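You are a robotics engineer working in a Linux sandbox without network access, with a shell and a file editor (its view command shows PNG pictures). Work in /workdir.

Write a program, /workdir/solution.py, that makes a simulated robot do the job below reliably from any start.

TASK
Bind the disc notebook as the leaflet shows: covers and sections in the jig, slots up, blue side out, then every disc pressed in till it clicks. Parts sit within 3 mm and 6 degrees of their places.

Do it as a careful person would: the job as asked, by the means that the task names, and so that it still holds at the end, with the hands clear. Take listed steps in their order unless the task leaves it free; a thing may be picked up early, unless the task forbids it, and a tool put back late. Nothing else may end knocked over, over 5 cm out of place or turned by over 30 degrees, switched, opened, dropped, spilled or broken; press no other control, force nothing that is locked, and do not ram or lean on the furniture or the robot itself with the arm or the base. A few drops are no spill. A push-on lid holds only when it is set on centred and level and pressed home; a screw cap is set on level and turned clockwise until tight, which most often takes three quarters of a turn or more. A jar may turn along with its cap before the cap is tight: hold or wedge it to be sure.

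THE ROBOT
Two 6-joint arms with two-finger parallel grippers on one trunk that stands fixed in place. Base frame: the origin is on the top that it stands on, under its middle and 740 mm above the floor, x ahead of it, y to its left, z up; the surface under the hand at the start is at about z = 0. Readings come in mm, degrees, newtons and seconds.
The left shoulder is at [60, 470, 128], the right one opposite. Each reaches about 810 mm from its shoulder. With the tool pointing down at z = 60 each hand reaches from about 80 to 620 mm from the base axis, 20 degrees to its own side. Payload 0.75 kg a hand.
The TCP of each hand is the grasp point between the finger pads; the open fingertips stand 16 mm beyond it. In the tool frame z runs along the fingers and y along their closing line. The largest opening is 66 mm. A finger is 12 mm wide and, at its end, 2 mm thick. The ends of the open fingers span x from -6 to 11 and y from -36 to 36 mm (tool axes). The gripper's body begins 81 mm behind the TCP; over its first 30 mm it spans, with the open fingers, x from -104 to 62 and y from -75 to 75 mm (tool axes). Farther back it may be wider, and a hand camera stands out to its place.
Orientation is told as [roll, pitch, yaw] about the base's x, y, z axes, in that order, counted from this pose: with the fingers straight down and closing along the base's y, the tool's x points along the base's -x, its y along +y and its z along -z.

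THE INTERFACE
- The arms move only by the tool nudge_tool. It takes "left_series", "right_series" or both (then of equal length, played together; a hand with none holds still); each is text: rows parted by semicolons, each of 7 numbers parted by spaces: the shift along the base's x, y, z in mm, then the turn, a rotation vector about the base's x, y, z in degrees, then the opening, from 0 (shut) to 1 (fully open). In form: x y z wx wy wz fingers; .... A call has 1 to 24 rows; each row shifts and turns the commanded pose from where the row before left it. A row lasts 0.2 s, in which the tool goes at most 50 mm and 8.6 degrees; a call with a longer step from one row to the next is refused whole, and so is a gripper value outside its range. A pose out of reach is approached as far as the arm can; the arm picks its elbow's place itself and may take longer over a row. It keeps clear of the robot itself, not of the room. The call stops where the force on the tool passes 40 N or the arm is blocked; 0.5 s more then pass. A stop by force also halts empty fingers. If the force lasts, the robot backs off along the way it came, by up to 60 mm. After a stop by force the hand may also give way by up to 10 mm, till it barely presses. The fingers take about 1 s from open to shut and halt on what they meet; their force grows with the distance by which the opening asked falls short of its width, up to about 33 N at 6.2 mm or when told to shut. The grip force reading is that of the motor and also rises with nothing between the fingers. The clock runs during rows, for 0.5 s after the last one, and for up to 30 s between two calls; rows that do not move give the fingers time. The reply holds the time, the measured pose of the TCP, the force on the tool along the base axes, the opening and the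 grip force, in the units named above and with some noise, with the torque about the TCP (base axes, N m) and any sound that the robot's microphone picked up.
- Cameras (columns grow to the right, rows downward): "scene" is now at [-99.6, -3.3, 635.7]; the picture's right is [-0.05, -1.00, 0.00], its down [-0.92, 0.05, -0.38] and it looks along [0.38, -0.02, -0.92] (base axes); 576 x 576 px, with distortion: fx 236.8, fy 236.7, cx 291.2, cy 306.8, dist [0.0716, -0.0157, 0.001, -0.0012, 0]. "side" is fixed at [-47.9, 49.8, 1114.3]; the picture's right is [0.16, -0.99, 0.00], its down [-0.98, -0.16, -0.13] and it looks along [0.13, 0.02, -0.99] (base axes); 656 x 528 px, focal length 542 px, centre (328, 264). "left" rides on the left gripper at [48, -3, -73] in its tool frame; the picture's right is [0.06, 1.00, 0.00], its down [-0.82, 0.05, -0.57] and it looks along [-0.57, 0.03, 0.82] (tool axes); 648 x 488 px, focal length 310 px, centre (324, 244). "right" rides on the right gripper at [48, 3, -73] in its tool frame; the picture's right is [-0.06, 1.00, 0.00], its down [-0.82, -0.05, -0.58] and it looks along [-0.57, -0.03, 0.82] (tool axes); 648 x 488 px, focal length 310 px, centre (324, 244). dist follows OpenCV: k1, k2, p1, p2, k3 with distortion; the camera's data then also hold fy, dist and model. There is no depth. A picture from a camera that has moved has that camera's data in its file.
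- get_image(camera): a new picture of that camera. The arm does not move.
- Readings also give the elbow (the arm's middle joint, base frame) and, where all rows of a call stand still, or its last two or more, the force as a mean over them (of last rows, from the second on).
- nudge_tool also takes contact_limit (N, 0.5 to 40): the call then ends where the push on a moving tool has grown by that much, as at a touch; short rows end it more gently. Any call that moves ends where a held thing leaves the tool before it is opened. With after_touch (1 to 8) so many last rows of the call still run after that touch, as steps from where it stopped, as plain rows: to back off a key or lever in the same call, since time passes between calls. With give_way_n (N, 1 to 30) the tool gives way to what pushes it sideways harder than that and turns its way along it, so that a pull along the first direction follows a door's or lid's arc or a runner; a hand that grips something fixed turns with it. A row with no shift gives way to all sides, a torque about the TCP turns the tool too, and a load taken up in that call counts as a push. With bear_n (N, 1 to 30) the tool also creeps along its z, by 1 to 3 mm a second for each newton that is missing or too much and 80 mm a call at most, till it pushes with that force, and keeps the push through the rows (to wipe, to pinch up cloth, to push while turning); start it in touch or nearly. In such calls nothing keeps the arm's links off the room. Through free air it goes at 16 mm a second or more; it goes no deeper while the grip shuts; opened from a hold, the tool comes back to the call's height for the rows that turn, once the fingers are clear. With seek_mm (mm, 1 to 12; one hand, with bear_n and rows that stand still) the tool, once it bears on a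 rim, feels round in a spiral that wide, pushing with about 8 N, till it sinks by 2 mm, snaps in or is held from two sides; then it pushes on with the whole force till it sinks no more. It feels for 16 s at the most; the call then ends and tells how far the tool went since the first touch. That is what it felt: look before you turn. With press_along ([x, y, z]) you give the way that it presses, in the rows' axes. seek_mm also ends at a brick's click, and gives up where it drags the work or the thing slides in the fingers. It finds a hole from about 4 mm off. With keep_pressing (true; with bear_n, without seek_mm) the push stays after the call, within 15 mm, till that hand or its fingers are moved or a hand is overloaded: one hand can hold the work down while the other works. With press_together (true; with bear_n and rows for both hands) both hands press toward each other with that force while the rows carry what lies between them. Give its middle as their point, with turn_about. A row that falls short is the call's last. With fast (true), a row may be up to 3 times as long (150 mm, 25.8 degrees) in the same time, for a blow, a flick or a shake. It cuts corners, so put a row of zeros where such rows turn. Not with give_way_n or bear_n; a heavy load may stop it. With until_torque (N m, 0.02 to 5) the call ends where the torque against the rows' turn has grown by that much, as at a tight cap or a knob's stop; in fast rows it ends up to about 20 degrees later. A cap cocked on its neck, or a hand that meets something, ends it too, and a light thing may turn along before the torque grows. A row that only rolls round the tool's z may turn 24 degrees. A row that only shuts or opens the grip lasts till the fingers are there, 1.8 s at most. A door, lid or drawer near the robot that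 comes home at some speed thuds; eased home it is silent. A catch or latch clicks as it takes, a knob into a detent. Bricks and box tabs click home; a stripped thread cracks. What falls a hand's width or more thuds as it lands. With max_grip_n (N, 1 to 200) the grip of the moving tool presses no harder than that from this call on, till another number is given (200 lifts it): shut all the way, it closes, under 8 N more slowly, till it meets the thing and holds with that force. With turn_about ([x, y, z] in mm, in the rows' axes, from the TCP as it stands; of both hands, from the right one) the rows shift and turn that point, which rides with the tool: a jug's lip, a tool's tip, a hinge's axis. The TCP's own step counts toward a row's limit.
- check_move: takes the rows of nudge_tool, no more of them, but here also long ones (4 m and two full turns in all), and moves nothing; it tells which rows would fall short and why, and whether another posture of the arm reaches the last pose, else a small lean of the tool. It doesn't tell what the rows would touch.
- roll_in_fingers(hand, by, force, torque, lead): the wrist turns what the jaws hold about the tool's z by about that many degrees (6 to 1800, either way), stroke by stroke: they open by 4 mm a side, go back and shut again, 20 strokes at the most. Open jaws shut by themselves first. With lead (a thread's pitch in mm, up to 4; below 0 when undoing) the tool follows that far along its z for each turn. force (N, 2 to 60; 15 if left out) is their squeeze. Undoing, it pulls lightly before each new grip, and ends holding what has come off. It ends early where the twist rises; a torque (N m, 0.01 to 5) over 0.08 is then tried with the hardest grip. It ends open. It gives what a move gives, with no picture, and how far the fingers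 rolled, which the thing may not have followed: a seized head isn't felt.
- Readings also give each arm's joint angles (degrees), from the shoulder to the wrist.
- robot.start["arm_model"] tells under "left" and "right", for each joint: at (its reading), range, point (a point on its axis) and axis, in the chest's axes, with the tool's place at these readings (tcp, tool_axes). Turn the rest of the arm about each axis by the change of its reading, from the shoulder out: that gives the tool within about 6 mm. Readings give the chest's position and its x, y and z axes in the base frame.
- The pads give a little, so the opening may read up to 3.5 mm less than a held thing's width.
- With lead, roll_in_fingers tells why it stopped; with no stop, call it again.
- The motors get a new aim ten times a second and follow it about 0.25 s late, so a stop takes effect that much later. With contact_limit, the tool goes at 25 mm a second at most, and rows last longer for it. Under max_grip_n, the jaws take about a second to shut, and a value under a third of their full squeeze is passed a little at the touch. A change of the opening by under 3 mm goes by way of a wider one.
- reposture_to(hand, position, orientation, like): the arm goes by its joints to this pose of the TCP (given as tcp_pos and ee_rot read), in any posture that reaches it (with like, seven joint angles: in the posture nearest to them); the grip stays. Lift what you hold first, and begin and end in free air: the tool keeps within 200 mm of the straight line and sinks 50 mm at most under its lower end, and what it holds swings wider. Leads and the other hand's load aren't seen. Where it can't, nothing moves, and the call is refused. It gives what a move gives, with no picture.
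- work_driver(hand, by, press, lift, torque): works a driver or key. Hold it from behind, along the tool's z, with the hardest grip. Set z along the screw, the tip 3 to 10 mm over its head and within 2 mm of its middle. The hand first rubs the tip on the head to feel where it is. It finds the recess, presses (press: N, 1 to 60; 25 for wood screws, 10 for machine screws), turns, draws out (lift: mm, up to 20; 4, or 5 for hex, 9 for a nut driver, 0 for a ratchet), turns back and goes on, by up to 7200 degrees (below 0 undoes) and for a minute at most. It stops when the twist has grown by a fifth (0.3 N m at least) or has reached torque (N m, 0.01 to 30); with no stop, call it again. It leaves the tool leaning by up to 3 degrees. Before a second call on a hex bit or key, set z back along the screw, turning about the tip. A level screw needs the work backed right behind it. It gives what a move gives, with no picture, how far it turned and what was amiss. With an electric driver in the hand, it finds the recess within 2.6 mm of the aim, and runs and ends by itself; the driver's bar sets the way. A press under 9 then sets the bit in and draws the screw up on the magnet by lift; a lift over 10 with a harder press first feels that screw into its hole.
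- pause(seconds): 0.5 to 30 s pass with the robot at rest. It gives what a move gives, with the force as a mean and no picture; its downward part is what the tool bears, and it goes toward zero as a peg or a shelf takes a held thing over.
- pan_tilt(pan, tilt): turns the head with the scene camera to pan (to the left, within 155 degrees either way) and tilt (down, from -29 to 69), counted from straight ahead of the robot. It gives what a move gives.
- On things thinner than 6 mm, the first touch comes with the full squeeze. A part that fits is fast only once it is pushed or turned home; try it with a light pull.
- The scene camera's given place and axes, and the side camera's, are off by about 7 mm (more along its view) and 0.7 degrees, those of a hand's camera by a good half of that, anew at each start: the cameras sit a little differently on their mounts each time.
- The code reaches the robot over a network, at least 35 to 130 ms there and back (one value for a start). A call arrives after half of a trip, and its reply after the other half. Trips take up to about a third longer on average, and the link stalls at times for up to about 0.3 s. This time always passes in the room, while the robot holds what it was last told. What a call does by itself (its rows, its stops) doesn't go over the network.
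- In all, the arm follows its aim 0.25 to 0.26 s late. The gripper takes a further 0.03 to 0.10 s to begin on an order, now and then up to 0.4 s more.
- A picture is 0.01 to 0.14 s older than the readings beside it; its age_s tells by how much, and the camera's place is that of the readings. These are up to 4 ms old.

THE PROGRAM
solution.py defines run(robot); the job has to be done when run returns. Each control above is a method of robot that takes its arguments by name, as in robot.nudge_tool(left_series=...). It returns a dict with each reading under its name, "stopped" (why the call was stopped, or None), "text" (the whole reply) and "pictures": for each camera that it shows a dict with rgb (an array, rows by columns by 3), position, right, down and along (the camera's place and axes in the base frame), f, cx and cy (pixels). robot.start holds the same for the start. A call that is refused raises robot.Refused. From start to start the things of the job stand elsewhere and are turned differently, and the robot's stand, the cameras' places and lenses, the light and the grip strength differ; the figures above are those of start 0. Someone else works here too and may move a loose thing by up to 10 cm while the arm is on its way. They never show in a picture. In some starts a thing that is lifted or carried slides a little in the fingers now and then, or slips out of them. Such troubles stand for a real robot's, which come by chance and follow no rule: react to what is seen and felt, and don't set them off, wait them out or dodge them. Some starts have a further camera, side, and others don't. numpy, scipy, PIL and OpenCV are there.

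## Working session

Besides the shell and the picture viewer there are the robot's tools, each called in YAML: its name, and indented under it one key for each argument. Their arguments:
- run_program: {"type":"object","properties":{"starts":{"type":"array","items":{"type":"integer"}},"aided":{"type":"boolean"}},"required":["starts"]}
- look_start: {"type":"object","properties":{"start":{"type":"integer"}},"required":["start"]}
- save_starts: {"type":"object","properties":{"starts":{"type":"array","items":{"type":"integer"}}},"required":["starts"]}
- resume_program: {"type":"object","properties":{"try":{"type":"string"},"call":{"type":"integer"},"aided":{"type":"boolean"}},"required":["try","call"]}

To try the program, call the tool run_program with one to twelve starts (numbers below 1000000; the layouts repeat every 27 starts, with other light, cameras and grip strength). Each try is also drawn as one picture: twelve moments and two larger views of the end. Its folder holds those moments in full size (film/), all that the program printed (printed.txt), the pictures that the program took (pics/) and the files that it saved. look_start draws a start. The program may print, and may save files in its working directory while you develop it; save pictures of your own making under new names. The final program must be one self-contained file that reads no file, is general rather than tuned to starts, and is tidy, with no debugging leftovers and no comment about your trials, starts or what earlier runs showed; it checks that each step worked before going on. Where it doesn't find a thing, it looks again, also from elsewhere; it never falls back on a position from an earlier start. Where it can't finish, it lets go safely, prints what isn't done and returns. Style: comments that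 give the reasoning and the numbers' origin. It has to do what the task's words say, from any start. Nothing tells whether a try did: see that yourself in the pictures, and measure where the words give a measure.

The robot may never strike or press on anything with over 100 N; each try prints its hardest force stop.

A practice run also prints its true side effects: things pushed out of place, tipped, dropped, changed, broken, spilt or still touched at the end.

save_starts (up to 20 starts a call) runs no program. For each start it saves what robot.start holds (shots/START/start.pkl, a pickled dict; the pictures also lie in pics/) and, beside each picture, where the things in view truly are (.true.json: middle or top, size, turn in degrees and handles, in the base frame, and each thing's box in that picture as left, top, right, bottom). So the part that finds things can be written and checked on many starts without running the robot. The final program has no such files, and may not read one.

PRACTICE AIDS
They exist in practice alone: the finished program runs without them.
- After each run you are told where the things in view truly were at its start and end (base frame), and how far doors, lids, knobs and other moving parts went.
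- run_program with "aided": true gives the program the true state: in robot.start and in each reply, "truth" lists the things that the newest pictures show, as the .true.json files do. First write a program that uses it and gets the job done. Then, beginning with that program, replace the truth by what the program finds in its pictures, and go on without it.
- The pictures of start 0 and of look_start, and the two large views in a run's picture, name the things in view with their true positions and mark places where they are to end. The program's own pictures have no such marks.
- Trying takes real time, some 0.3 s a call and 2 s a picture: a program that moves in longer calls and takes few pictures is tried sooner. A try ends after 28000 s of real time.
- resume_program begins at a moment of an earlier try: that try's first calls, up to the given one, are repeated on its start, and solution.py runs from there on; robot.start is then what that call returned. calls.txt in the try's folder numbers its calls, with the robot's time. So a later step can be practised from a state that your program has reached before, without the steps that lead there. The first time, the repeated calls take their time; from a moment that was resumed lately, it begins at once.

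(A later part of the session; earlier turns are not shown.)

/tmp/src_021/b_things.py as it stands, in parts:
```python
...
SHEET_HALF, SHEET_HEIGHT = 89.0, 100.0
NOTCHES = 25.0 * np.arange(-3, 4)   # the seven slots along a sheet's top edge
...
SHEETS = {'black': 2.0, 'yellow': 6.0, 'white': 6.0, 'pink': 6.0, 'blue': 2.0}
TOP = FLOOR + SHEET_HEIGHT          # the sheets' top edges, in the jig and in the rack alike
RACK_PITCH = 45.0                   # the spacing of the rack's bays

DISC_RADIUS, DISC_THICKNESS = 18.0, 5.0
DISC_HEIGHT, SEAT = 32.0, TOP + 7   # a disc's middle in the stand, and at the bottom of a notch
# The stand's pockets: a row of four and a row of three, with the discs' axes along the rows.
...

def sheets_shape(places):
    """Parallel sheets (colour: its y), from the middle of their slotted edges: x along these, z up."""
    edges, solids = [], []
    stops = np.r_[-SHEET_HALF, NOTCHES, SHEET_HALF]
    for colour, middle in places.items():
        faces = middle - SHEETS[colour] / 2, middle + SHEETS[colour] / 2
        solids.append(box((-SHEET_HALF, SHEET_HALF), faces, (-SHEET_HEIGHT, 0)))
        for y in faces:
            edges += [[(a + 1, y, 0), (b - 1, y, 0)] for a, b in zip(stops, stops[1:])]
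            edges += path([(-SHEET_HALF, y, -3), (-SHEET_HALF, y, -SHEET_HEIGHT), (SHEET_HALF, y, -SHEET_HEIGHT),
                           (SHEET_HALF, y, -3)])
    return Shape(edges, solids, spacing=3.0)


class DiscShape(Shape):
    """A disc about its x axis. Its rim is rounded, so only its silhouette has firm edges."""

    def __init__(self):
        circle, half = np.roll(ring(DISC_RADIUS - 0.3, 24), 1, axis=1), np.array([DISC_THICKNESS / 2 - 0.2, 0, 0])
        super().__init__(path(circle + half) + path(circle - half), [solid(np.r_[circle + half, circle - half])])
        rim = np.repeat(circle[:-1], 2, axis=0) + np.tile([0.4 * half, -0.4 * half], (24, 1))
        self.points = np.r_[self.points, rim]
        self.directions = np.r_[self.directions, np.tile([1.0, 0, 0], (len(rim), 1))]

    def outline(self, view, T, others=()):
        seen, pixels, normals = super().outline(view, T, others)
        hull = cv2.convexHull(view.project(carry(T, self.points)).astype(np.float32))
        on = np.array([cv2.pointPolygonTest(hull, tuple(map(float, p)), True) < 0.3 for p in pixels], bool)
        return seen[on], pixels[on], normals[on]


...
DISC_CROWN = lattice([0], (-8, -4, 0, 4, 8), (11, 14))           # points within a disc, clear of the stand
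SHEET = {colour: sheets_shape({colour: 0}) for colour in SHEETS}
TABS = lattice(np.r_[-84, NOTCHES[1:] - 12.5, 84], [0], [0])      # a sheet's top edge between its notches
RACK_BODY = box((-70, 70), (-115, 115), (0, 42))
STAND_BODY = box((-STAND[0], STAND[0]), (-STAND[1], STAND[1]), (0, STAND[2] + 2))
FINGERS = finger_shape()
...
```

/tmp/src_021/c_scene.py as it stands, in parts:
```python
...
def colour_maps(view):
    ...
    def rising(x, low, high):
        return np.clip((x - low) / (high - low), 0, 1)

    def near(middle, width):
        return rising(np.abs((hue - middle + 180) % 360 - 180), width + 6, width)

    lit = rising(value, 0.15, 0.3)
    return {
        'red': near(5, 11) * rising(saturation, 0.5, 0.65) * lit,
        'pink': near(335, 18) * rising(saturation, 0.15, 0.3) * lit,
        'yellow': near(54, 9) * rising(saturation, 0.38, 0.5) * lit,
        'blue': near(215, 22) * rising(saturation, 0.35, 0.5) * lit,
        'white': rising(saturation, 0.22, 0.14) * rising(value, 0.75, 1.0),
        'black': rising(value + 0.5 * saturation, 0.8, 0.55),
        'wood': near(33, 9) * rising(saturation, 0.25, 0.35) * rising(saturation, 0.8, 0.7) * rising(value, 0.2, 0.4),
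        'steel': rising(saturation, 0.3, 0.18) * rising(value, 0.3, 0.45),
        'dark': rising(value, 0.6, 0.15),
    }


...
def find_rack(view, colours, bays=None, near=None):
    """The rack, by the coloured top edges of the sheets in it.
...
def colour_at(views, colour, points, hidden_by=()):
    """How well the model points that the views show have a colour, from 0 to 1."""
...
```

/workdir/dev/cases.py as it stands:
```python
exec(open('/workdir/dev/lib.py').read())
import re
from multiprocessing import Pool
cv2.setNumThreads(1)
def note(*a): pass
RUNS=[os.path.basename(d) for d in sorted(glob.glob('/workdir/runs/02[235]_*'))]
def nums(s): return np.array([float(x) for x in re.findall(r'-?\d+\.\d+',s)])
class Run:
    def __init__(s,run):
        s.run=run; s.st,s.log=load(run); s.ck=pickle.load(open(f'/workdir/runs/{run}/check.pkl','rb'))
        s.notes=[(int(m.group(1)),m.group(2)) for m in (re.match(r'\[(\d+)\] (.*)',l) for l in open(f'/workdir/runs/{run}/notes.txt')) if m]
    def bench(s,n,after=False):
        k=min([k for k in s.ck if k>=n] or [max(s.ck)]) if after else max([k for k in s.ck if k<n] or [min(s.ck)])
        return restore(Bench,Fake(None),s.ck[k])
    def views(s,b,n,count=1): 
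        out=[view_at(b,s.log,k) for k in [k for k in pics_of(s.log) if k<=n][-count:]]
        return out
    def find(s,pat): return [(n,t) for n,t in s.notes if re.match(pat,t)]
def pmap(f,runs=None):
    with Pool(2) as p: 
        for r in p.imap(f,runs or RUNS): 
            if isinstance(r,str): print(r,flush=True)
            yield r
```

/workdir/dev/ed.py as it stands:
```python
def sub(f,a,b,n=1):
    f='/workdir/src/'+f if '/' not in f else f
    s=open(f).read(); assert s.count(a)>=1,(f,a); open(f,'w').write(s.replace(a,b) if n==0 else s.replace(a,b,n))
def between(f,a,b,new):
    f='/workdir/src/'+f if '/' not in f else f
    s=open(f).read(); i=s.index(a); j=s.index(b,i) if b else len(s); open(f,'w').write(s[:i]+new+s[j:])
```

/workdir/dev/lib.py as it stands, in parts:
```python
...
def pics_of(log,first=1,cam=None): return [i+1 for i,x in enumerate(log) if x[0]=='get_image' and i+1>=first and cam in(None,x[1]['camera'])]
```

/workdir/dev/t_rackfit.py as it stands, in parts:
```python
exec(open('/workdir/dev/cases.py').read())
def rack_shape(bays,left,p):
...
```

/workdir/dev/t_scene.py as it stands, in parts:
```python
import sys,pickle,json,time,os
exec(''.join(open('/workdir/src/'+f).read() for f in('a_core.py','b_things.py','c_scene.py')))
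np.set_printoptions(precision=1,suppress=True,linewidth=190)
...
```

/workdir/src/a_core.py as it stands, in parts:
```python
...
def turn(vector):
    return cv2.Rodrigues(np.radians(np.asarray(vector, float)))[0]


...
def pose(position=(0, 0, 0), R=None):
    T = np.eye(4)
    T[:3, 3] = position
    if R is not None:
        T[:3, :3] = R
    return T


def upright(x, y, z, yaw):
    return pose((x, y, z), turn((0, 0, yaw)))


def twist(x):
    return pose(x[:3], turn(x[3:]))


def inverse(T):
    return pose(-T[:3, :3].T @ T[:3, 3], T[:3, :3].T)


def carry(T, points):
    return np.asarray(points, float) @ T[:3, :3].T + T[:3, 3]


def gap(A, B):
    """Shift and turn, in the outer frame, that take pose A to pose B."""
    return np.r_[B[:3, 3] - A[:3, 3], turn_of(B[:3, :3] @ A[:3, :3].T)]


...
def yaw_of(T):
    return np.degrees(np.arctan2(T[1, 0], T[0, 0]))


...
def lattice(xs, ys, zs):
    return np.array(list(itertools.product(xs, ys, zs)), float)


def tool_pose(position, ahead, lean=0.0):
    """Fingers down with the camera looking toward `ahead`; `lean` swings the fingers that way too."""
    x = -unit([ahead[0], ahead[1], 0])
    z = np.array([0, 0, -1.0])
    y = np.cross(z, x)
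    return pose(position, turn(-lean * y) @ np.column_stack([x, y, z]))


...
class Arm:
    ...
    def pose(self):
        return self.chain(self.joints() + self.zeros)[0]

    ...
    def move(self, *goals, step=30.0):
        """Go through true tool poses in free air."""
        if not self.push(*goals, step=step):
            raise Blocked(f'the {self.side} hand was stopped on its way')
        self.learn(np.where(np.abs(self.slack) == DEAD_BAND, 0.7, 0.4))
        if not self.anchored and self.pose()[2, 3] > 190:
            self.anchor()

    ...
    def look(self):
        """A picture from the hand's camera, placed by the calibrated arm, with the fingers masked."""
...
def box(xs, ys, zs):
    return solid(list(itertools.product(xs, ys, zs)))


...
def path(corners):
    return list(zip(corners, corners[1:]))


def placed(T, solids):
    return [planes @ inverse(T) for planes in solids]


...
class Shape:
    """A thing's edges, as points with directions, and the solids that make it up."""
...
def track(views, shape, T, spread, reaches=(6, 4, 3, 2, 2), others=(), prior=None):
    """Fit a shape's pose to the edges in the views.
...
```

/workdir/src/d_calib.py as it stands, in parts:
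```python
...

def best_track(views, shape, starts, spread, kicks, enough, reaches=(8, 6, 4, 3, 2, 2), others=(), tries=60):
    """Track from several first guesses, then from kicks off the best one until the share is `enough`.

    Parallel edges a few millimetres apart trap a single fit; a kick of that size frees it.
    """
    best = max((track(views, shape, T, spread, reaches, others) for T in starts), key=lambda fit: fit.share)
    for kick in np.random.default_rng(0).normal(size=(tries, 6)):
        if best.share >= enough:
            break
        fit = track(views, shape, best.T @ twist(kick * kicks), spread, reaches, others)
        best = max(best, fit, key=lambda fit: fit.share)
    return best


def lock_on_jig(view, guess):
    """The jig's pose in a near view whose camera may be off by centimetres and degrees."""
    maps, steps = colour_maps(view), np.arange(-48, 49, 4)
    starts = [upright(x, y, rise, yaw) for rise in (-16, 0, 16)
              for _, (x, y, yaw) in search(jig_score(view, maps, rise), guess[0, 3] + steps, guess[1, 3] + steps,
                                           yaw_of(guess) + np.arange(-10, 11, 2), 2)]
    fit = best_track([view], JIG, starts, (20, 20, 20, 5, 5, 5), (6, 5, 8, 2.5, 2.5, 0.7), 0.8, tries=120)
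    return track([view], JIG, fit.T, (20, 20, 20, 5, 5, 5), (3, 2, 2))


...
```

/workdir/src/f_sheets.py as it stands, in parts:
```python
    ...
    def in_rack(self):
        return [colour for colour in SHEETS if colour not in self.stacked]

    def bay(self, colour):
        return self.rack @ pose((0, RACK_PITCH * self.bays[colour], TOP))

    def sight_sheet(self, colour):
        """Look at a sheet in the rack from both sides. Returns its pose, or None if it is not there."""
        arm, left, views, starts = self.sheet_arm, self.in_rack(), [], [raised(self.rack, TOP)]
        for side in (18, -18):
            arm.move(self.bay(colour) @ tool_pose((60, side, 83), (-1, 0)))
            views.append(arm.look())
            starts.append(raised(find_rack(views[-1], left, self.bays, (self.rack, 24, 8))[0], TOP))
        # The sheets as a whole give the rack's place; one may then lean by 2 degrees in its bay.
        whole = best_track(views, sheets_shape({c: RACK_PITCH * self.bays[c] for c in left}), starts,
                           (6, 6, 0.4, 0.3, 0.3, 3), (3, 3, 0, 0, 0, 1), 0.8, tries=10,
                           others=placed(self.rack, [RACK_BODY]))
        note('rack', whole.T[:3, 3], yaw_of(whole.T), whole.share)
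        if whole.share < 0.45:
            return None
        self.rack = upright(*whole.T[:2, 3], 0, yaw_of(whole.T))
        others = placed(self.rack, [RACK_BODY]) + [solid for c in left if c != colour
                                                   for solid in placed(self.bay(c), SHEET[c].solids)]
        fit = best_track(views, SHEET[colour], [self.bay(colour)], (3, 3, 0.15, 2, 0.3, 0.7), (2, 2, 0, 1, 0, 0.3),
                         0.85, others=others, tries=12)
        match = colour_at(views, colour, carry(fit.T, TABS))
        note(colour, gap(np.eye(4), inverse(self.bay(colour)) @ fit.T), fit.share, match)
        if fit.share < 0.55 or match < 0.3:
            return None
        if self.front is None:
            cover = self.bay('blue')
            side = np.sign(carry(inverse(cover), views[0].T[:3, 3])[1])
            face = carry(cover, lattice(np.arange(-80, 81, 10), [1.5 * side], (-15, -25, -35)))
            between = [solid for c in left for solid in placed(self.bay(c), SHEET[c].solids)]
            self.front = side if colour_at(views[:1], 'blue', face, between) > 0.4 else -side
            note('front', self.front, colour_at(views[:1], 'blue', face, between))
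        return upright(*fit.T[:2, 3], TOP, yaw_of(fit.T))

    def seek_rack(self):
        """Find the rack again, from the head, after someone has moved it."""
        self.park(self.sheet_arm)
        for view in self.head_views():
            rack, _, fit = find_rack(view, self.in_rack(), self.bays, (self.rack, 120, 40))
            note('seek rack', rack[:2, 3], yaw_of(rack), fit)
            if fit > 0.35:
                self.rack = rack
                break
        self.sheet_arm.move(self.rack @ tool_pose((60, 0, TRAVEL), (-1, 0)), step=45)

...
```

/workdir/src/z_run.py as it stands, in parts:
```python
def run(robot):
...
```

```bash
cd /workdir && ls dev shots | tr '\n' ' '; cat dev/t_stand.py | head -40; grep -l "pink \[-20" runs/*/notes.txt; grep -B3 -A8 "pink \[-20" runs/02*/notes.txt | cut -c1-150
```

```text
dev: aims.py ba0.py base.py build.sh cal1.pkl cal1.py cal2.pkl cal2.py cal3.py cases.py ed.py final.py fing.py fing2.py fr.py held.pkl kin.py lag.pkl layouts.pkl lib.py m1.py m2.py m3.py mk.sh mont.py sum.py t_col.py t_fr.py t_held.py t_jig.py t_lag.py t_lock.py t_near.py t_rack.py t_rackfit.py t_reach.py t_scale.py t_scene.py t_stand.py t_x.py things.pkl trk.py v1.py wrap.py zoom.py  shots: 0 1 10 11 12 13 14 15 16 17 18 19 2 20 21 22 23 24 25 26 3 4 5 6 7 8 9 exec(open('/workdir/dev/lib.py').read())
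rng=np.random.default_rng(0)
for d in sorted(glob.glob('runs/021_*')):
    run=d.split('/')[1]
    ck=pickle.load(open(d+'/check.pkl','rb')); st,log=load(run)
    out=[]
    for n in sorted(ck):
        b=state(run,n)
        if len(b.stacked)<5 or not b.pockets: continue
        ps=pics_of(log,n+1,b.disc_side)[:2]
        if n==sorted(ck)[5]: continue
        if run=='021_start5' and len(b.bound)>0: continue
        views=[view_at(b,log,p) for p in ps]
        s=[t for p in ps for t in log[p-1][2]['truth'] if 'stand' in t['name']][0]
        yaw=yaw_of(b.stand)-((yaw_of(b.stand)-s['yaw']+90)%180-90)
        T=upright(*s['centre'][:2],0,yaw)
        errs=[]; t0=time.process_time()
        for k in range(4):
            a=rng.uniform(0,6.3)
            g=upright(s['centre'][0]+36*np.cos(a),s['centre'][1]+36*np.sin(a),0,yaw+rng.uniform(-4,4))
            R,fit=find_stand(views,b.pockets,(g,48,8 if len(b.pockets)>1 else 0))
            errs.append((np.linalg.norm(carry(R,POCKETS[b.pockets])-carry(T,POCKETS[b.pockets]),axis=1).max(),fit))
        errs=np.array(errs); out.append(f'{errs[:,0].max():.0f}/{errs[:,1].min():.2f}')
    print(run,out,round((time.process_time()-t0)/4,2))
runs/022_start52/notes.txt
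runs/022_start52/notes.txt-[160] seated -1.86 111.86 0.81 True
runs/022_start52/notes.txt-[160] CHECKPOINT white wall 292 sim 266.0
runs/022_start52/notes.txt-[164] rack [ 87.61 266.82 112.42] 70.91 0.61
runs/022_start52/notes.txt:[164] pink [-20.75   0.07   0.11   0.32  -0.01   0.04] 0.87 1.0
runs/022_start52/notes.txt-[167] last look [ 0.30 -0.10  0.16  0.10  0.50  0.06] 0.98 1.0
runs/022_start52/notes.txt-[171] taken [-0.33  0.58 -2.63  0.36  0.06 -0.27] 5.3
runs/022_start52/notes.txt-[175] in hand [-1.42  0.07  0.48  0.10  0.40  0.29] 0.97
runs/022_start52/notes.txt-[180] in hand [-0.39  0.58  0.05  0.11 -0.15  0.21] 0.98
runs/022_start52/notes.txt-[183] lowered [-0.10  0.07  0.95 -0.02 -0.07  0.06] [-0.5, -1.6, 3.4] 39.47
runs/022_start52/notes.txt-[192] pinch 19.6 [ 0.04  1.24 -1.93  0.62  0.55 -0.10]
runs/022_start52/notes.txt-[195] seated 1.2 113.59 0.74 True
runs/022_start52/notes.txt-[195] CHECKPOINT pink wall 371 sim 330.2
```

```bash
cd /workdir && cp -r src src_025 && cat > /tmp/e.py <<'E'
exec(open('/workdir/dev/ed.py').read())
sub('b_things.py',"""RACK_PITCH = 45.0                   # the spacing of the rack's bays
""","""RACK_PITCH = 45.0                   # the spacing of the rack's bays
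RACK_PLATE = (69.5, 114.5, 11.0)    # half length, half width and top of the rack's base plate
FIN = (59.6, 7.75, 41.5)            # half length, width and top of the fins, which stand 1 mm off their sheet
""")
between('b_things.py','def sheets_shape(places):','class DiscShape','''def sheet_parts(colour, middle=0.0, top=0.0):
    """A sheet's edges and solids, with the middle of its slotted edge at y = middle and z = top."""
    faces, bottom = (middle - SHEETS[colour] / 2, middle + SHEETS[colour] / 2), top - SHEET_HEIGHT
    edges, stops = [], np.r_[-SHEET_HALF, NOTCHES, SHEET_HALF]
    for y in faces:
        edges += [[(a + 1, y, top), (b - 1, y, top)] for a, b in zip(stops, stops[1:])]
        edges += path([(-SHEET_HALF, y, top - 3), (-SHEET_HALF, y, bottom), (SHEET_HALF, y, bottom),
                       (SHEET_HALF, y, top - 3)])
    return edges, [box((-SHEET_HALF, SHEET_HALF), faces, (bottom, top))]


def rack_shape(bays, colours):
    """The rack (bays: each colour's bay number) with the sheets of the given colours in it."""
    (px, py, pz), (fx, width, fz) = RACK_PLATE, FIN
    blocks = [((-px, px), (-py, py), (0, pz))]
    for colour, side in itertools.product(bays, (1, -1)):
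        inner = RACK_PITCH * bays[colour] + side * (SHEETS[colour] / 2 + 1)
        blocks.append(((-fx, fx), (inner, inner + side * width), (pz, fz)))
    edges = [edge for xs, ys, zs in blocks for edge in path(lattice(xs, ys, zs[1:])[[0, 1, 3, 2, 0]].tolist())]
    solids = [box(*block) for block in blocks]
    for colour in colours:
        sheet_edges, sheet_solids = sheet_parts(colour, RACK_PITCH * bays[colour], TOP)
        solids += sheet_solids
        if SHEETS[colour] > 3:      # the thin covers lean by 2 degrees, to either side
            edges += sheet_edges
    return Shape(edges, solids, spacing=5.0)


''')
sub('b_things.py',"SHEET = {colour: sheets_shape({colour: 0}) for colour in SHEETS}","SHEET = {colour: Shape(*sheet_parts(colour), spacing=3.0) for colour in SHEETS}")
sub('b_things.py',"RACK_BODY = box((-70, 70), (-115, 115), (0, 42))\n","")
between('d_calib.py','def best_track(','def lock_on_jig','''def best_track(views, shape, starts, spread, kicks, enough, others=(), tries=60, prior=None):
    """Track from several first guesses, then from kicks off the best one until the share is `enough`.

    Parallel edges a few millimetres apart trap a single fit; a kick of that size frees it. With a
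    `prior`, a fit far from that pose has to be clearly better to count.
    """
    def attempt(T):
        return track(views, shape, T, spread, (8, 6, 4, 3, 2, 2), others, prior)

    def merit(fit):
        drift = 0 if prior is None else np.linalg.norm(gap(np.eye(4), inverse(prior) @ fit.T) / spread)
        return fit.share - 0.02 * drift

    best = max(map(attempt, starts), key=merit)
    for kick in np.random.default_rng(0).normal(size=(tries, 6)):
        if best.share >= enough:
            break
        best = max(best, attempt(best.T @ twist(kick * kicks)), key=merit)
    return best


''')
E
python3 /tmp/e.py; grep -n "best_track" src/*.py
cat > dev/t_rack2.py <<'E'
exec(open('/workdir/dev/cases.py').read())
def one(run):
    R=Run(run); out=[]; ref=None; rng=np.random.default_rng(1); t0=time.process_time()
    for n,t in R.find('rack'):
        b=R.bench(n); vs=R.views(b,n,2); left=b.in_rack(); S=rack_shape(b.bays,left)
        prev=b.rack if ref is None else ref
        starts=[prev]+[find_rack(v,left,b.bays,(prev,24,8))[0] for v in vs]
        f=best_track(vs,S,starts,(6,6,0.7,0.3,0.3,3),(3,3,0,0,0,1),0.75,tries=10)
        if ref is None: ref=upright(*f.T[:2,3],0,yaw_of(f.T))
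        g=gap(np.eye(4),inverse(ref)@f.T)
        neg=[track(vs,S,ref@upright(*(d*np.array([np.cos(a),np.sin(a)])),0,rng.uniform(-5,5)),(6,6,.7,.3,.3,3),(8,6,4,3,2,2)) for d,a in zip(rng.uniform(20,100,3),rng.uniform(0,6.3,3))]
        neg=[x.share for x in neg if np.linalg.norm(x.T[:2,3]-ref[:2,3])>5]
        out.append(f'{g[0]:.1f},{g[1]:.1f} {f.share:.2f}/{max(neg or [0]):.2f}')
    return f'{run} '+' | '.join(out)+f' {(time.process_time()-t0)/len(out):.1f}s'
list(pmap(one))
E
time python3 dev/t_rack2.py
```

```text
src/d_calib.py:26:def best_track(views, shape, starts, spread, kicks, enough, others=(), tries=60, prior=None):
src/d_calib.py:53:    fit = best_track([view], JIG, starts, (20, 20, 20, 5, 5, 5), (6, 5, 8, 2.5, 2.5, 0.7), 0.8, tries=120)
src/f_sheets.py:18:        whole = best_track(views, sheets_shape({c: RACK_PITCH * self.bays[c] for c in left}), starts,
src/f_sheets.py:27:        fit = best_track(views, SHEET[colour], [self.bay(colour)], (3, 3, 0.15, 2, 0.3, 0.7), (2, 2, 0, 1, 0, 0.3),
src/f_sheets.py:97:        fit = best_track([arm.look()], JIG, [self.jig], (5, 5, 5, 1.5, 1.5, 1.5), (3, 3, 3, 0.5, 0.5, 0.5), 0.72,
src/f_sheets.py:109:        return best_track([view], SHEET[colour], starts, spread, kicks, 0.85, tries=25,
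src/g_discs.py:24:        fit = best_track([view.redness() for view in views], DISC, [self.pocket(number)], (5, 5, 0.7, 0.01, 4, 3),
022_start28 0.0,0.0 0.92/0.43 | -0.1,0.3 0.85/0.24 | 0.4,0.3 0.91/0.29 | 1.6,0.6 0.92/0.33 | -0.3,0.3 0.89/0.41 | -0.2,0.8 0.80/0.32 | 1.1,0.4 0.87/0.25 0.5s
022_start32 0.0,0.0 0.80/0.43 | 0.2,0.3 0.72/0.22 | 0.6,0.1 0.80/0.26 | 1.5,-0.0 0.81/0.47 | -0.8,0.3 0.79/0.40 | 1.1,0.1 0.77/0.26 0.6s
022_start39 0.0,0.0 0.76/0.41 | 0.3,0.4 0.78/0.29 | 0.2,0.7 0.78/0.34 | 0.0,1.9 0.82/0.29 | 0.4,-0.2 0.89/0.42 | 0.7,1.4 0.73/0.30 0.6s
022_start40 0.0,0.0 0.84/0.43 | 0.1,0.2 0.86/0.28 | 0.2,0.0 0.84/0.35 | 0.6,0.3 0.90/0.30 | 0.3,0.2 0.87/0.43 | 0.8,0.3 0.89/0.31 0.5s
022_start44 0.0,0.0 0.86/0.42 | -0.0,-0.3 0.90/0.27 | -0.1,0.2 0.88/0.32 | -0.1,0.8 0.87/0.50 | 0.6,-0.0 0.91/0.37 | 0.2,0.5 0.89/0.31 0.5s
022_start45 0.0,0.0 0.91/0.45 | -0.7,0.1 0.77/0.22 | 0.9,0.0 0.83/0.26 | 2.5,0.1 0.89/0.53 | -0.8,0.3 0.84/0.40 | 1.7,0.1 0.86/0.30 0.5s
022_start46 0.0,0.0 0.80/0.37 | -0.2,-0.4 0.79/0.21 | 0.3,0.7 0.74/0.23 | 1.0,1.4 0.78/0.21 | -0.3,-0.6 0.86/0.41 | 0.9,1.3 0.70/0.20 0.7s
022_start48 0.0,0.0 0.85/0.42 | 0.0,0.1 0.82/0.22 | 0.4,0.2 0.76/0.26 | 0.9,0.6 0.85/0.34 | 0.0,-0.4 0.88/0.41 | 0.7,0.9 0.68/0.28 0.6s
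022_start50 0.0,0.0 0.87/0.41 | 0.1,-0.0 0.89/0.24 | 0.7,0.5 0.87/0.29 | 1.9,0.9 0.86/0.27 | -0.2,0.4 0.92/0.40 | 1.3,1.4 0.90/0.29 0.5s
022_start51 0.0,0.0 0.89/0.47 | -0.2,-0.1 0.86/0.26 | -0.5,0.2 0.89/0.31 | -1.2,0.4 0.89/0.55 | 0.6,-0.2 0.91/0.46 | -0.3,0.6 0.90/0.32 0.5s
022_start52 0.0,0.0 0.77/0.41 | 0.2,-0.0 0.75/0.24 | -0.0,0.2 0.80/0.27 | 0.4,0.4 0.83/0.32 | 0.3,-0.0 0.75/0.41 | 0.1,0.3 0.86/0.30 0.6s
022_start53 0.0,0.0 0.84/0.48 | 0.1,0.0 0.82/0.23 | 0.0,0.2 0.87/0.28 | 0.0,0.5 0.90/0.28 | 0.2,0.2 0.90/0.46 | 0.3,1.1 0.88/0.27 | 0.3,1.1 0.89/0.32 0.5s
023_start1001 0.0,0.0 0.82/0.44 | -0.1,-0.2 0.79/0.20 | -0.1,0.1 0.79/0.24 | 0.2,0.0 0.82/0.50 0.5s
023_start1002 0.0,0.0 0.79/0.42 | -0.1,-0.1 0.79/0.27 | 0.6,0.9 0.61/0.31 | 0.9,1.6 0.86/0.26 | -0.4,-0.5 0.89/0.42 | 0.8,1.4 0.82/0.32 0.6s
023_start1003 0.0,0.0 0.72/0.39 | 0.5,-0.0 0.81/0.17 | 0.6,0.3 0.73/0.25 | 1.0,0.9 0.77/0.20 | 0.2,-0.1 0.85/0.36 | 1.1,0.7 0.74/0.22 0.8s
023_start1004 0.0,0.0 0.87/0.48 | 0.3,-0.2 0.85/0.29 | 0.7,-0.2 0.90/0.32 | 0.7,-0.1 0.90/0.55 | -0.3,-0.0 0.88/0.42 | 1.2,0.0 0.91/0.28 0.5s
023_start1005 0.0,0.0 0.72/0.36 | -0.0,-0.0 0.71/0.25 | -0.1,-0.0 0.71/0.29 | 0.2,-0.0 0.77/0.43 | -0.2,0.0 0.82/0.40 | 0.3,-0.3 0.74/0.34 0.9s
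023_start1006 0.0,0.0 0.87/0.42 | -0.3,-0.0 0.85/0.23 | -0.4,0.2 0.85/0.28 | -0.5,-0.0 0.89/0.38 | 0.4,0.5 0.90/0.44 | -0.2,0.6 0.88/0.31 0.5s
023_start1007 0.0,0.0 0.63/0.37 | 0.2,-0.2 0.73/0.30 | 0.4,-0.6 0.83/0.32 | 1.1,-0.9 0.75/0.50 | -0.5,0.3 0.80/0.43 | 0.9,-0.9 0.81/0.36 0.7s
023_start1008 0.0,0.0 0.63/0.37 | -0.1,0.1 0.70/0.27 | 0.1,0.2 0.71/0.31 | -0.4,1.0 0.82/0.32 | -1.3,1.7 0.87/0.40 | 1.3,0.5 0.75/0.26 | -0.5,2.2 0.91/0.33 0.8s
023_start1009 0.0,0.0 0.89/0.44 | -0.0,0.1 0.89/0.27 | 0.0,0.1 0.90/0.33 | 0.2,0.1 0.92/0.53 | -0.3,-0.1 0.88/0.45 | 0.5,0.2 0.89/0.33 0.5s
023_start1010 0.0,0.0 0.90/0.47 | -0.1,0.0 0.88/0.26 | 0.1,0.5 0.86/0.29 | 0.5,0.4 0.92/0.34 | 0.1,0.2 0.87/0.44 | 0.8,0.6 0.90/0.30 0.5s
023_start1011 0.0,0.0 0.63/0.35 | -0.0,-0.4 0.75/0.29 | -0.5,0.4 0.62/0.28 | -2.3,2.0 0.84/0.26 | 1.0,-0.8 0.78/0.38 | -0.5,0.5 0.78/0.29 0.7s
023_start1012 0.0,0.0 0.85/0.41 | -0.2,0.5 0.87/0.23 | -0.2,0.3 0.87/0.27 | 0.4,-0.3 0.90/0.34 | -0.3,0.1 0.90/0.46 | 0.3,-0.1 0.90/0.30 0.5s
025_start2013 0.0,0.0 0.85/0.46 | 0.0,0.0 0.86/0.25 | 0.0,0.0 0.83/0.32 | -0.5,-0.0 0.92/0.36 | 0.7,-0.1 0.90/0.47 | -0.0,0.1 0.89/0.27 0.4s
025_start2014 0.0,0.0 0.86/0.39 | -0.2,-0.2 0.85/0.19 | 0.1,0.5 0.91/0.28 | 0.9,0.3 0.92/0.53 | -0.2,0.4 0.90/0.42 | 0.6,0.6 0.86/0.28 | 0.5,0.4 0.90/0.27 0.5s
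025_start2015 0.0,0.0 0.82/0.41 | -0.1,-0.4 0.75/0.23 | -0.2,-0.0 0.86/0.28 | -0.1,0.3 0.82/0.49 | 1.0,0.2 0.69/0.33 | 0.0,0.6 0.84/0.28 0.5s
025_start2016 0.0,0.0 0.76/0.39 | 0.1,0.1 0.68/0.21 | 1.3,0.5 0.60/0.27 | 2.6,0.6 0.89/0.26 | -0.2,0.2 0.86/0.40 | 2.4,0.7 0.80/0.27 | 2.5,0.8 0.83/0.22 0.6s
025_start2017 0.0,0.0 0.78/0.41 | -0.2,-0.4 0.54/0.22 | 0.1,0.4 0.75/0.27 | 0.7,1.3 0.84/0.22 | -0.4,-0.5 0.88/0.42 | 0.9,1.2 0.71/0.29 0.6s
025_start2018 0.0,0.0 0.85/0.48 | 0.0,-0.1 0.78/0.32 | 0.0,0.1 0.88/0.32 | 0.5,-0.0 0.87/0.53 | 0.0,0.5 0.91/0.46 | 0.7,0.5 0.92/0.33 0.5s
025_start2019 0.0,0.0 0.83/0.43 | 0.2,0.2 0.84/0.23 | 0.4,0.2 0.84/0.25 | 1.2,0.2 0.86/0.52 | -0.0,-0.0 0.89/0.42 | 1.3,0.5 0.87/0.30 0.5s
025_start2020 0.0,0.0 0.83/0.40 | 0.2,0.1 0.76/0.24 | -0.0,0.7 0.82/0.26 | -0.5,1.0 0.87/0.25 | 1.0,-0.7 0.84/0.42 | -0.4,1.3 0.90/0.32 | -0.2,1.4 0.88/0.26 | -0.2,1.1 0.90/0.34 | -0.1,1.2 0.88/0.25 0.5s
025_start2021 0.0,0.0 0.90/0.43 | -0.4,0.1 0.88/0.24 | 0.3,0.3 0.88/0.28 | 1.6,0.7 0.89/0.29 | -0.3,-0.2 0.92/0.44 | 1.2,-0.0 0.82/0.32 0.5s
025_start2022 0.0,0.0 0.79/0.36 | 0.1,0.4 0.87/0.22 | -0.0,0.9 0.82/0.30 | -0.5,1.3 0.87/0.29 | 0.9,0.3 0.89/0.41 | -0.0,0.9 0.91/0.23 0.5s
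025_start2023 0.0,0.0 0.79/0.45 | -0.1,0.1 0.75/0.24 0.9s
025_start2024 0.0,0.0 0.81/0.42 | -0.1,0.0 0.78/0.21 | 0.1,0.6 0.76/0.25 | 0.8,0.4 0.73/0.30 | 0.2,0.3 0.76/0.35 | 0.3,0.7 0.73/0.19 0.6s
real	1m5.249s
user	1m59.721s
sys	0m5.435s
```

```bash
cd /workdir && cat > /tmp/e.py <<'E'
exec(open('/workdir/dev/ed.py').read())
between('f_sheets.py','    def sight_sheet(self, colour):','    def seek_rack','''    def sight_sheet(self, colour):
        """Look at a sheet in the rack from both sides. Returns its pose, or None if it is not there."""
        arm, left, views = self.sheet_arm, self.in_rack(), []
        for side in (18, -18):
            arm.move(self.bay(colour) @ tool_pose((60, side, 83), (-1, 0)))
            views.append(arm.look())
        for shift, angle in ((24, 8), (110, 32)):
            starts = [self.rack] + [find_rack(view, left, self.bays, (self.rack, shift, angle))[0] for view in views]
            whole = best_track(views, rack_shape(self.bays, left), starts, (6, 6, 0.7, 0.3, 0.3, 3),
                               (3, 3, 0, 0, 0, 1), 0.75, tries=10)
            if whole.share > 0.65:      # the many parallel edges give a wrong pose a share of up to a half
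                break
        note('rack', whole.T[:3, 3], yaw_of(whole.T), whole.share)
        if whole.share < 0.45:
            return None
        self.rack = upright(*whole.T[:2, 3], 0, yaw_of(whole.T))
        # In its bay a sheet can lean by 2 degrees and slide lengthwise.
        others = placed(self.rack, rack_shape(self.bays, set(left) - {colour}).solids)
        starts = [self.bay(colour) @ pose((x, y, 0), turn((-0.6 * y, 0, 0)))
                  for x, y in ((0, 0), (0, 2.5), (0, -2.5), (15, 0), (-15, 0))]
        fit = best_track(views, SHEET[colour], starts, (4, 3, 0.7, 2, 0.3, 0.7), (2, 2, 0, 1, 0, 0.3), 0.8,
                         others, tries=10, prior=self.bay(colour))
        match = colour_at(views, colour, carry(fit.T, TABS))
        note(colour, gap(np.eye(4), inverse(self.bay(colour)) @ fit.T), fit.share, match)
        if fit.share < 0.5 or match < 0.3:
            return None
        if self.front is None:
            cover = self.bay('blue')
            side = np.sign(carry(inverse(cover), views[0].T[:3, 3])[1])
            face = carry(cover, lattice(np.arange(-80, 81, 10), [1.5 * side], (-15, -25, -35)))
            between = placed(self.rack, rack_shape(self.bays, left).solids)
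            self.front = side if colour_at(views[:1], 'blue', face, between) > 0.4 else -side
            note('front', self.front, colour_at(views[:1], 'blue', face, between))
        return upright(*fit.T[:2, 3], TOP, yaw_of(fit.T))

''')
sub('c_scene.py',"'red': near(5, 11) * rising(saturation, 0.5, 0.65) * lit,","'red': near(5, 11) * rising(saturation, 0.32, 0.5) * lit,")
sub('c_scene.py',"'blue': near(215, 22) * rising(saturation, 0.35, 0.5) * lit,","'blue': near(218, 22) * rising(saturation, 0.18, 0.35) * lit,")
E
python3 /tmp/e.py; cat >> dev/cases.py <<'E'
NOTES=[]
def note(*a): NOTES.append(a)
def stub(arm,views):
    it=iter(views); arm.look=lambda: next(it); arm.move=arm.settle=lambda *a,**k: None
E
cat > dev/t_sheet.py <<'E'
exec(open('/workdir/dev/cases.py').read())
def one(run):
    R=Run(run); out=[]; out2=[]; rng=np.random.default_rng(1); t0=time.process_time(); rack=None
    lasts=[n for n,t in R.find('last look')]
    for n,t in R.find('rack'):
        b=R.bench(n); vs=R.views(b,n,2); colour=b.in_rack()[0]; m=[k for k in lasts if n<k<n+10 and k in pics_of(R.log,n+1)[:1]]
        lv=R.views(b,m[0])[0] if m else None
        if rack is not None: b.rack=rack
        stub(b.sheet_arm,vs); NOTES.clear(); T=b.sight_sheet(colour); rack=b.rack
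        g=NOTES[1]; s=f'{g[1][0]:.1f},{g[1][1]:.1f} {g[2]:.2f} {g[3]:.2f}'+(f' F{NOTES[2][1]:.0f} {NOTES[2][2]:.2f}' if len(NOTES)>2 else '')
        out.append(s)
        if lv is not None:
            S=rack_shape(b.bays,b.in_rack()); sp=(1.5,1.5,1,0.5,0.5,0.7)
            f=track([lv],S,rack,sp)
            neg=[track([lv],S,rack@upright(*(d*np.array([np.cos(a),np.sin(a)])),0,rng.uniform(-5,5)),sp).share for d,a in zip(rng.uniform(15,100,6),rng.uniform(0,6.3,6))]
            out2.append(f'{np.linalg.norm(gap(rack,f.T)[:3]):.1f} {f.share:.2f}/{max(neg):.2f}')
    return f'{run[9:]} '+' | '.join(out)+'\n        '+' | '.join(out2)
list(pmap(one))
E
time python3 dev/t_sheet.py
```

```text
28 0.1,2.5 0.80 1.00 F1 1.00 | 0.0,2.7 0.82 1.00 F1 1.00 | -0.2,-0.1 0.92 1.00 | -0.4,0.2 0.94 1.00 | -0.3,-0.2 0.89 1.00 | 5.9,-1.1 0.90 1.00 | -0.1,0.1 0.89 0.94
        0.7 0.92/0.44 | 1.1 0.90/0.30 | 1.2 0.92/0.74 | 1.1 0.92/0.84 | 1.3 0.90/0.37 | 1.1 0.90/0.49
32 0.2,2.0 0.69 0.95 F1 1.00 | -0.3,2.2 0.68 0.97 F1 1.00 | -0.1,-0.7 0.87 1.00 | -0.4,-0.6 0.86 1.00 | 0.2,-0.2 0.91 1.00 | -0.5,-3.3 0.76 0.88
        0.5 0.66/0.28 | 0.4 0.83/0.28 | 0.6 0.88/0.65 | 1.0 0.88/0.81 | 0.9 0.84/0.75
39 1.0,2.6 0.76 0.87 F1 1.00 | 0.5,2.5 0.69 0.88 F1 1.00 | 0.4,-0.0 0.96 0.98 | 0.0,0.7 0.90 1.00 | -0.2,-0.2 0.96 0.97 | -0.4,0.0 0.83 0.79
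        2.2 0.84/0.46 | 2.1 0.91/0.46 | 1.4 0.91/0.54 | 2.1 0.91/0.78 | 2.0 0.86/0.73
40 -0.0,2.5 0.79 0.94 F1 1.00 | -0.1,2.2 0.77 0.97 F1 1.00 | 0.0,-0.3 0.94 1.00 | -0.1,-0.0 0.97 1.00 | -0.2,-0.6 0.93 1.00 | -0.4,-0.2 0.81 0.97
        0.7 0.89/0.49 | 0.5 0.81/0.42 | 0.6 0.94/0.74 | 0.8 0.94/0.86 | 0.6 0.87/0.76
44 0.4,2.4 0.80 1.00 F1 1.00 | -0.1,2.5 0.75 0.99 F1 1.00 | 0.3,-0.3 0.93 1.00 | 0.1,-0.3 0.94 1.00 | 0.0,-0.3 0.92 1.00 | -0.5,-0.3 0.89 0.94
        1.6 0.81/0.28 | 1.5 0.95/0.32 | 0.6 0.95/0.74 | 1.4 0.96/0.86 | 1.1 0.91/0.72
45 -0.2,2.3 0.78 1.00 F1 1.00 | 0.4,2.1 0.80 1.00 F1 1.00 | -0.6,-0.4 0.92 1.00 | -0.7,0.2 0.94 1.00 | -0.3,-0.6 0.86 1.00 | -0.7,-2.7 0.83 0.94
        1.0 0.81/0.33 | 0.7 0.91/0.37 | 0.5 0.97/0.73 | 0.8 0.96/0.89 | 0.6 0.88/0.73
46 -0.5,2.2 0.80 0.96 F1 1.00 | -0.1,2.6 0.74 0.93 F1 1.00 | -0.3,-0.5 0.83 1.00 | -0.6,-0.0 0.90 1.00 | -0.5,-0.2 0.89 1.00 | -0.7,-0.3 0.83 0.88
        1.5 0.84/0.47 | 1.9 0.80/0.24 | 1.1 0.88/0.67 | 1.5 0.85/0.71 | 1.1 0.80/0.69
48 -1.6,2.2 0.65 0.84 F1 1.00 | -0.1,2.2 0.79 0.89 F1 1.00 | 0.1,-0.5 0.88 1.00 | -0.2,-0.2 0.96 1.00 | -0.2,-0.1 0.92 1.00 | -0.4,-3.1 0.76 0.82
        1.0 0.77/0.37 | 0.5 0.83/0.36 | 0.4 0.90/0.69 | 0.4 0.92/0.84 | 0.6 0.85/0.75
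50 0.3,2.6 0.78 0.98 F1 1.00 | -0.1,2.5 0.80 0.97 F1 1.00 | -0.4,-0.0 0.93 1.00 | -0.7,0.3 0.97 1.00 | -0.7,-0.2 0.93 1.00 | -0.7,-0.1 0.86 0.90
        2.0 0.84/0.30 | 1.4 0.96/0.31 | 1.7 0.94/0.75 | 1.5 0.95/0.89 | 1.8 0.88/0.68
51 -0.0,2.5 0.80 0.91 F1 1.00 | 0.1,2.5 0.79 0.92 F1 1.00 | 0.1,-0.3 0.91 1.00 | 0.1,0.1 0.92 1.00 | -0.4,-0.3 0.94 1.00 | -0.5,-2.7 0.81 0.83
        1.7 0.89/0.34 | 1.4 0.90/0.33 | 0.8 0.92/0.72 | 1.7 0.90/0.83 | 0.8 0.93/0.74
52 0.1,2.1 0.84 0.81 F1 1.00 | -0.3,2.3 0.81 0.75 F1 1.00 | 0.3,-0.4 0.93 1.00 | -0.2,0.2 0.94 1.00 | -21.1,-1.0 0.86 1.00 | -0.2,-2.7 0.90 0.85
        1.4 0.82/0.29 | 1.6 0.83/0.32 | 0.5 0.88/0.73 | 1.7 0.90/0.79 | 0.9 0.88/0.71
53 0.5,2.3 0.79 0.95 F1 1.00 | 0.5,2.2 0.80 0.97 F1 1.00 | 0.2,-0.3 0.92 1.00 | 0.2,-0.4 0.88 1.00 | 0.1,-0.3 0.94 1.00 | -0.0,-0.4 0.84 0.92 | -0.1,-0.6 0.81 0.83
        1.1 0.77/0.33 | 1.2 0.95/0.31 | 1.1 0.87/0.71 | 0.9 0.89/0.84 | 1.0 0.86/0.73 | 1.2 0.83/0.32
1001 -0.4,2.1 0.70 0.98 F1 1.00 | -0.5,2.2 0.68 0.95 F1 1.00 | 0.1,-0.5 0.92 1.00 | -0.3,-0.1 0.88 1.00
        0.9 0.74/0.30 | 1.3 0.82/0.29 | 1.0 0.89/0.65
1002 0.1,2.7 0.74 1.00 F1 1.00 | -0.3,2.8 0.78 0.99 F1 1.00 | -0.3,-0.5 0.82 1.00 | -0.5,-0.1 0.94 1.00 | -0.5,-0.2 0.90 1.00 | -0.8,-2.9 0.76 0.88
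        0.9 0.81/0.46 | 1.3 0.83/0.29 | 0.8 0.82/0.65 | 1.0 0.87/0.81 | 1.0 0.84/0.75
1003 0.4,2.6 0.74 0.89 F1 1.00 | -0.2,2.6 0.69 0.91 F1 1.00 | -0.1,-0.2 0.79 1.00 | -0.1,0.3 0.82 1.00 | -0.3,0.0 0.90 1.00 | -0.5,-0.0 0.80 0.88
        1.5 0.63/0.28 | 1.4 0.79/0.24 | 1.4 0.81/0.63 | 1.2 0.80/0.74 | 1.4 0.76/0.67
1004 -0.1,2.3 0.81 1.00 F1 1.00 | -0.2,2.3 0.78 1.00 F1 1.00 | -0.3,-0.7 0.96 1.00 | -0.3,-0.9 0.95 1.00 | 0.0,-0.0 0.90 1.00 | -0.7,-3.4 0.79 1.00
        1.1 0.83/0.41 | 1.0 0.89/0.37 | 1.3 0.97/0.78 | 1.4 0.96/0.87 | 1.0 0.91/0.76
1005 -0.6,2.3 0.63 0.91 F1 1.00 | -1.5,2.0 0.65 0.84 F1 1.00 | 0.3,-0.6 0.84 1.00 | 0.0,-0.2 0.83 1.00 | 0.0,-0.5 0.88 1.00 | -0.2,-0.4 0.72 0.76
        1.0 0.67/0.42 | 1.3 0.81/0.36 | 1.0 0.85/0.69 | 0.7 0.82/0.73 | 1.1 0.77/0.73
1006 0.3,2.3 0.72 0.94 F1 1.00 | 0.3,2.3 0.76 0.96 F1 1.00 | -0.0,-0.3 0.88 1.00 | -0.2,0.1 0.91 1.00 | -0.4,-0.4 0.94 1.00 | -0.5,-0.3 0.80 0.93
        1.0 0.80/0.37 | 1.0 0.90/0.34 | 0.7 0.91/0.73 | 0.5 0.88/0.78 | 0.6 0.87/0.71
1007 -1.2,2.5 0.72 0.99 F1 1.00 | -0.7,2.4 0.76 0.93 F1 1.00 | -0.1,-0.4 0.83 1.00 | -0.3,-0.1 0.87 1.00 | 0.1,0.1 0.84 1.00 | -0.5,-0.4 0.79 0.99
        1.5 0.79/0.46 | 1.5 0.83/0.44 | 1.5 0.91/0.45 | 1.7 0.82/0.68 | 1.7 0.80/0.74
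1008 0.2,2.1 0.76 0.95 F1 1.00 | 0.0,2.3 0.80 0.92 F1 1.00 | -0.1,2.3 0.82 0.95 F1 1.00 | 0.1,-0.4 0.90 0.99 | 0.2,-0.1 0.87 1.00 | -1.1,-0.4 0.87 0.97 | -0.3,-0.3 0.85 0.90
        3.1 0.73/0.39 | 3.6 0.83/0.40 | 3.3 0.89/0.72 | 1.5 0.94/0.79 | 4.0 0.93/0.35 | 2.3 0.94/0.38
1009 0.4,2.3 0.78 0.97 F1 1.00 | 0.0,2.3 0.82 1.00 F1 1.00 | 0.1,-0.3 0.92 1.00 | -0.2,-0.1 0.94 1.00 | 0.2,-0.2 0.94 1.00 | -0.7,-2.9 0.81 0.87
        0.7 0.86/0.36 | 0.7 0.93/0.42 | 0.6 0.99/0.71 | 0.6 0.97/0.89 | 0.6 0.88/0.76
1010 -0.2,2.3 0.86 1.00 F1 1.00 | -0.2,2.3 0.82 1.00 F1 1.00 | -0.4,-0.4 0.87 1.00 | -0.3,0.2 0.97 1.00 | -0.7,-0.7 0.88 1.00 | -0.8,-0.3 0.90 0.95
        1.5 0.93/0.43 | 1.8 0.86/0.32 | 1.0 0.92/0.74 | 2.1 0.88/0.78 | 0.9 0.87/0.68
1011 -0.1,2.6 0.72 0.96 F1 1.00 | -0.0,2.6 0.78 0.96 F1 1.00 | -0.1,0.0 0.86 0.93 | -0.5,0.2 0.92 1.00 | -0.6,0.0 0.90 0.94 | -1.0,0.0 0.82 0.90
        1.9 0.78/0.41 | 1.7 0.91/0.39 | 1.7 0.90/0.42 | 2.1 0.89/0.79 | 1.7 0.93/0.69
1012 0.1,2.3 0.81 1.00 F1 1.00 | -0.2,2.3 0.79 1.00 F1 1.00 | 0.1,-0.4 0.85 1.00 | -0.1,-0.0 0.92 1.00 | -0.1,-0.2 0.91 1.00 | -0.2,-0.4 0.85 1.00
        0.9 0.91/0.33 | 0.9 0.93/0.32 | 0.8 0.93/0.73 | 0.9 0.93/0.86 | 1.0 0.84/0.73
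2013 -0.1,2.4 0.76 1.00 F1 1.00 | -0.1,2.6 0.80 1.00 F1 1.00 | -0.1,-0.2 0.86 1.00 | -0.1,-0.0 0.96 1.00 | -0.2,-0.2 0.90 1.00 | -0.4,-2.9 0.79 0.98
        0.8 0.92/0.39 | 0.5 0.88/0.34 | 0.7 0.92/0.76 | 0.8 0.92/0.83 | 0.4 0.89/0.75
2014 0.3,2.3 0.74 0.94 F1 1.00 | 0.3,2.4 0.76 0.99 F1 1.00 | 0.0,-0.4 0.90 1.00 | -0.2,-0.1 0.93 1.00 | -0.1,-0.3 0.92 1.00 | -0.2,-0.3 0.82 0.90 | -0.3,-0.4 0.78 0.74
        0.4 0.81/0.39 | 0.7 0.90/0.30 | 0.9 0.86/0.63 | 0.5 0.89/0.81 | 1.0 0.87/0.75 | 0.8 0.88/0.38
2015 -0.2,2.4 0.58 0.98 F1 1.00 | -0.5,2.2 0.70 0.85 F1 1.00 | 0.0,-0.4 0.89 1.00 | -0.4,-0.1 0.91 1.00 | -0.8,-0.6 0.83 0.91 | -0.4,-0.5 0.87 0.88
        0.7 0.77/0.35 | 0.8 0.88/0.33 | 0.6 0.93/0.68 | 1.0 0.92/0.84 | 0.1 0.86/0.73
2016 -0.5,2.6 0.77 1.00 F1 1.00 | -0.5,2.3 0.74 0.98 F1 1.00 | -0.1,-0.2 0.73 1.00 | -0.9,0.3 0.94 1.00 | -0.4,-0.4 0.87 1.00 | -1.0,-2.7 0.85 0.83 | -1.2,-2.8 0.82 0.91
        1.1 0.73/0.29 | 1.0 0.85/0.28 | 0.6 0.94/0.71 | 1.2 0.96/0.88 | 1.3 0.81/0.76 | 1.0 0.83/0.39
2017 0.2,2.5 0.74 0.97 F1 1.00 | 0.5,2.7 0.71 0.90 F1 1.00 | -0.1,-0.2 0.81 1.00 | -0.3,-0.1 0.83 1.00 | -0.5,-0.0 0.87 1.00 | -0.5,-2.8 0.82 0.81
        1.3 0.80/0.35 | 1.8 0.87/0.32 | 1.4 0.82/0.67 | 1.7 0.88/0.81 | 1.6 0.81/0.61
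2018 -0.3,2.2 0.73 0.90 F1 1.00 | 0.0,2.2 0.87 0.96 F1 1.00 | 0.3,-0.5 0.85 0.99 | 0.2,-0.4 0.85 1.00 | -0.1,-0.8 0.91 0.96 | -0.1,-0.4 0.83 0.79
        2.0 0.89/0.36 | 1.7 0.86/0.34 | 1.4 0.86/0.70 | 2.1 0.90/0.81 | 1.3 0.85/0.67
2019 -0.2,2.4 0.75 0.87 F1 1.00 | -0.3,2.2 0.79 0.91 F1 1.00 | 0.2,-0.5 0.87 1.00 | -0.0,-0.1 0.90 1.00 | -0.1,-0.5 0.95 1.00 | -0.4,-0.5 0.79 0.82
        1.2 0.80/0.33 | 1.2 0.86/0.30 | 1.0 0.86/0.69 | 0.7 0.89/0.88 | 1.0 0.84/0.72
2020 0.0,2.1 0.81 1.00 F1 1.00 | 0.0,2.2 0.81 0.96 F1 1.00 | 0.2,-0.5 0.87 1.00 | -0.1,-0.4 0.91 1.00 | -0.8,-0.5 0.91 1.00 | -0.1,-0.6 0.88 0.95 | -0.3,-0.7 0.86 0.97 | -0.1,-0.6 0.85 0.91 | -0.2,-0.6 0.87 0.91
        2.4 0.88/0.28 | 2.2 0.88/0.33 | 1.6 0.88/0.70 | 2.6 0.90/0.82 | 1.9 0.88/0.31 | 1.9 0.88/0.35 | 1.8 0.87/0.35 | 1.8 0.87/0.79
2021 0.3,2.2 0.75 0.98 F1 1.00 | 0.1,2.4 0.84 1.00 F1 1.00 | -0.2,-0.3 0.91 1.00 | -0.5,0.2 0.94 1.00 | -0.6,-0.4 0.95 1.00 | -0.7,-0.2 0.85 0.91
        2.1 0.81/0.35 | 2.0 0.86/0.29 | 1.4 0.90/0.73 | 1.6 0.93/0.84 | 1.5 0.88/0.75
2022 0.2,2.2 0.78 0.89 F1 1.00 | -0.0,2.3 0.80 0.93 F1 1.00 | 0.3,-0.3 0.93 1.00 | -0.1,0.1 0.95 1.00 | -0.5,-0.5 0.95 1.00 | -0.4,-2.8 0.90 0.88
        2.1 0.90/0.29 | 2.0 0.87/0.32 | 0.6 0.86/0.73 | 2.2 0.89/0.81 | 1.3 0.91/0.68
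2023 0.2,2.3 0.85 0.86 F1 1.00 | 0.1,2.3 0.80 0.81 F1 1.00
        0.9 0.79/0.44
2024 -0.0,2.5 0.70 0.88 F1 1.00 | 0.5,2.1 0.68 0.89 F1 1.00 | -0.0,-0.5 0.83 1.00 | -0.2,0.1 0.80 1.00 | -0.4,-0.4 0.83 1.00 | -0.3,-0.3 0.76 0.88
        1.5 0.81/0.28 | 1.3 0.74/0.26 | 1.0 0.80/0.67 | 1.4 0.79/0.73 | 0.8 0.74/0.67
real	1m34.218s
user	2m57.615s
sys	0m4.270s
```

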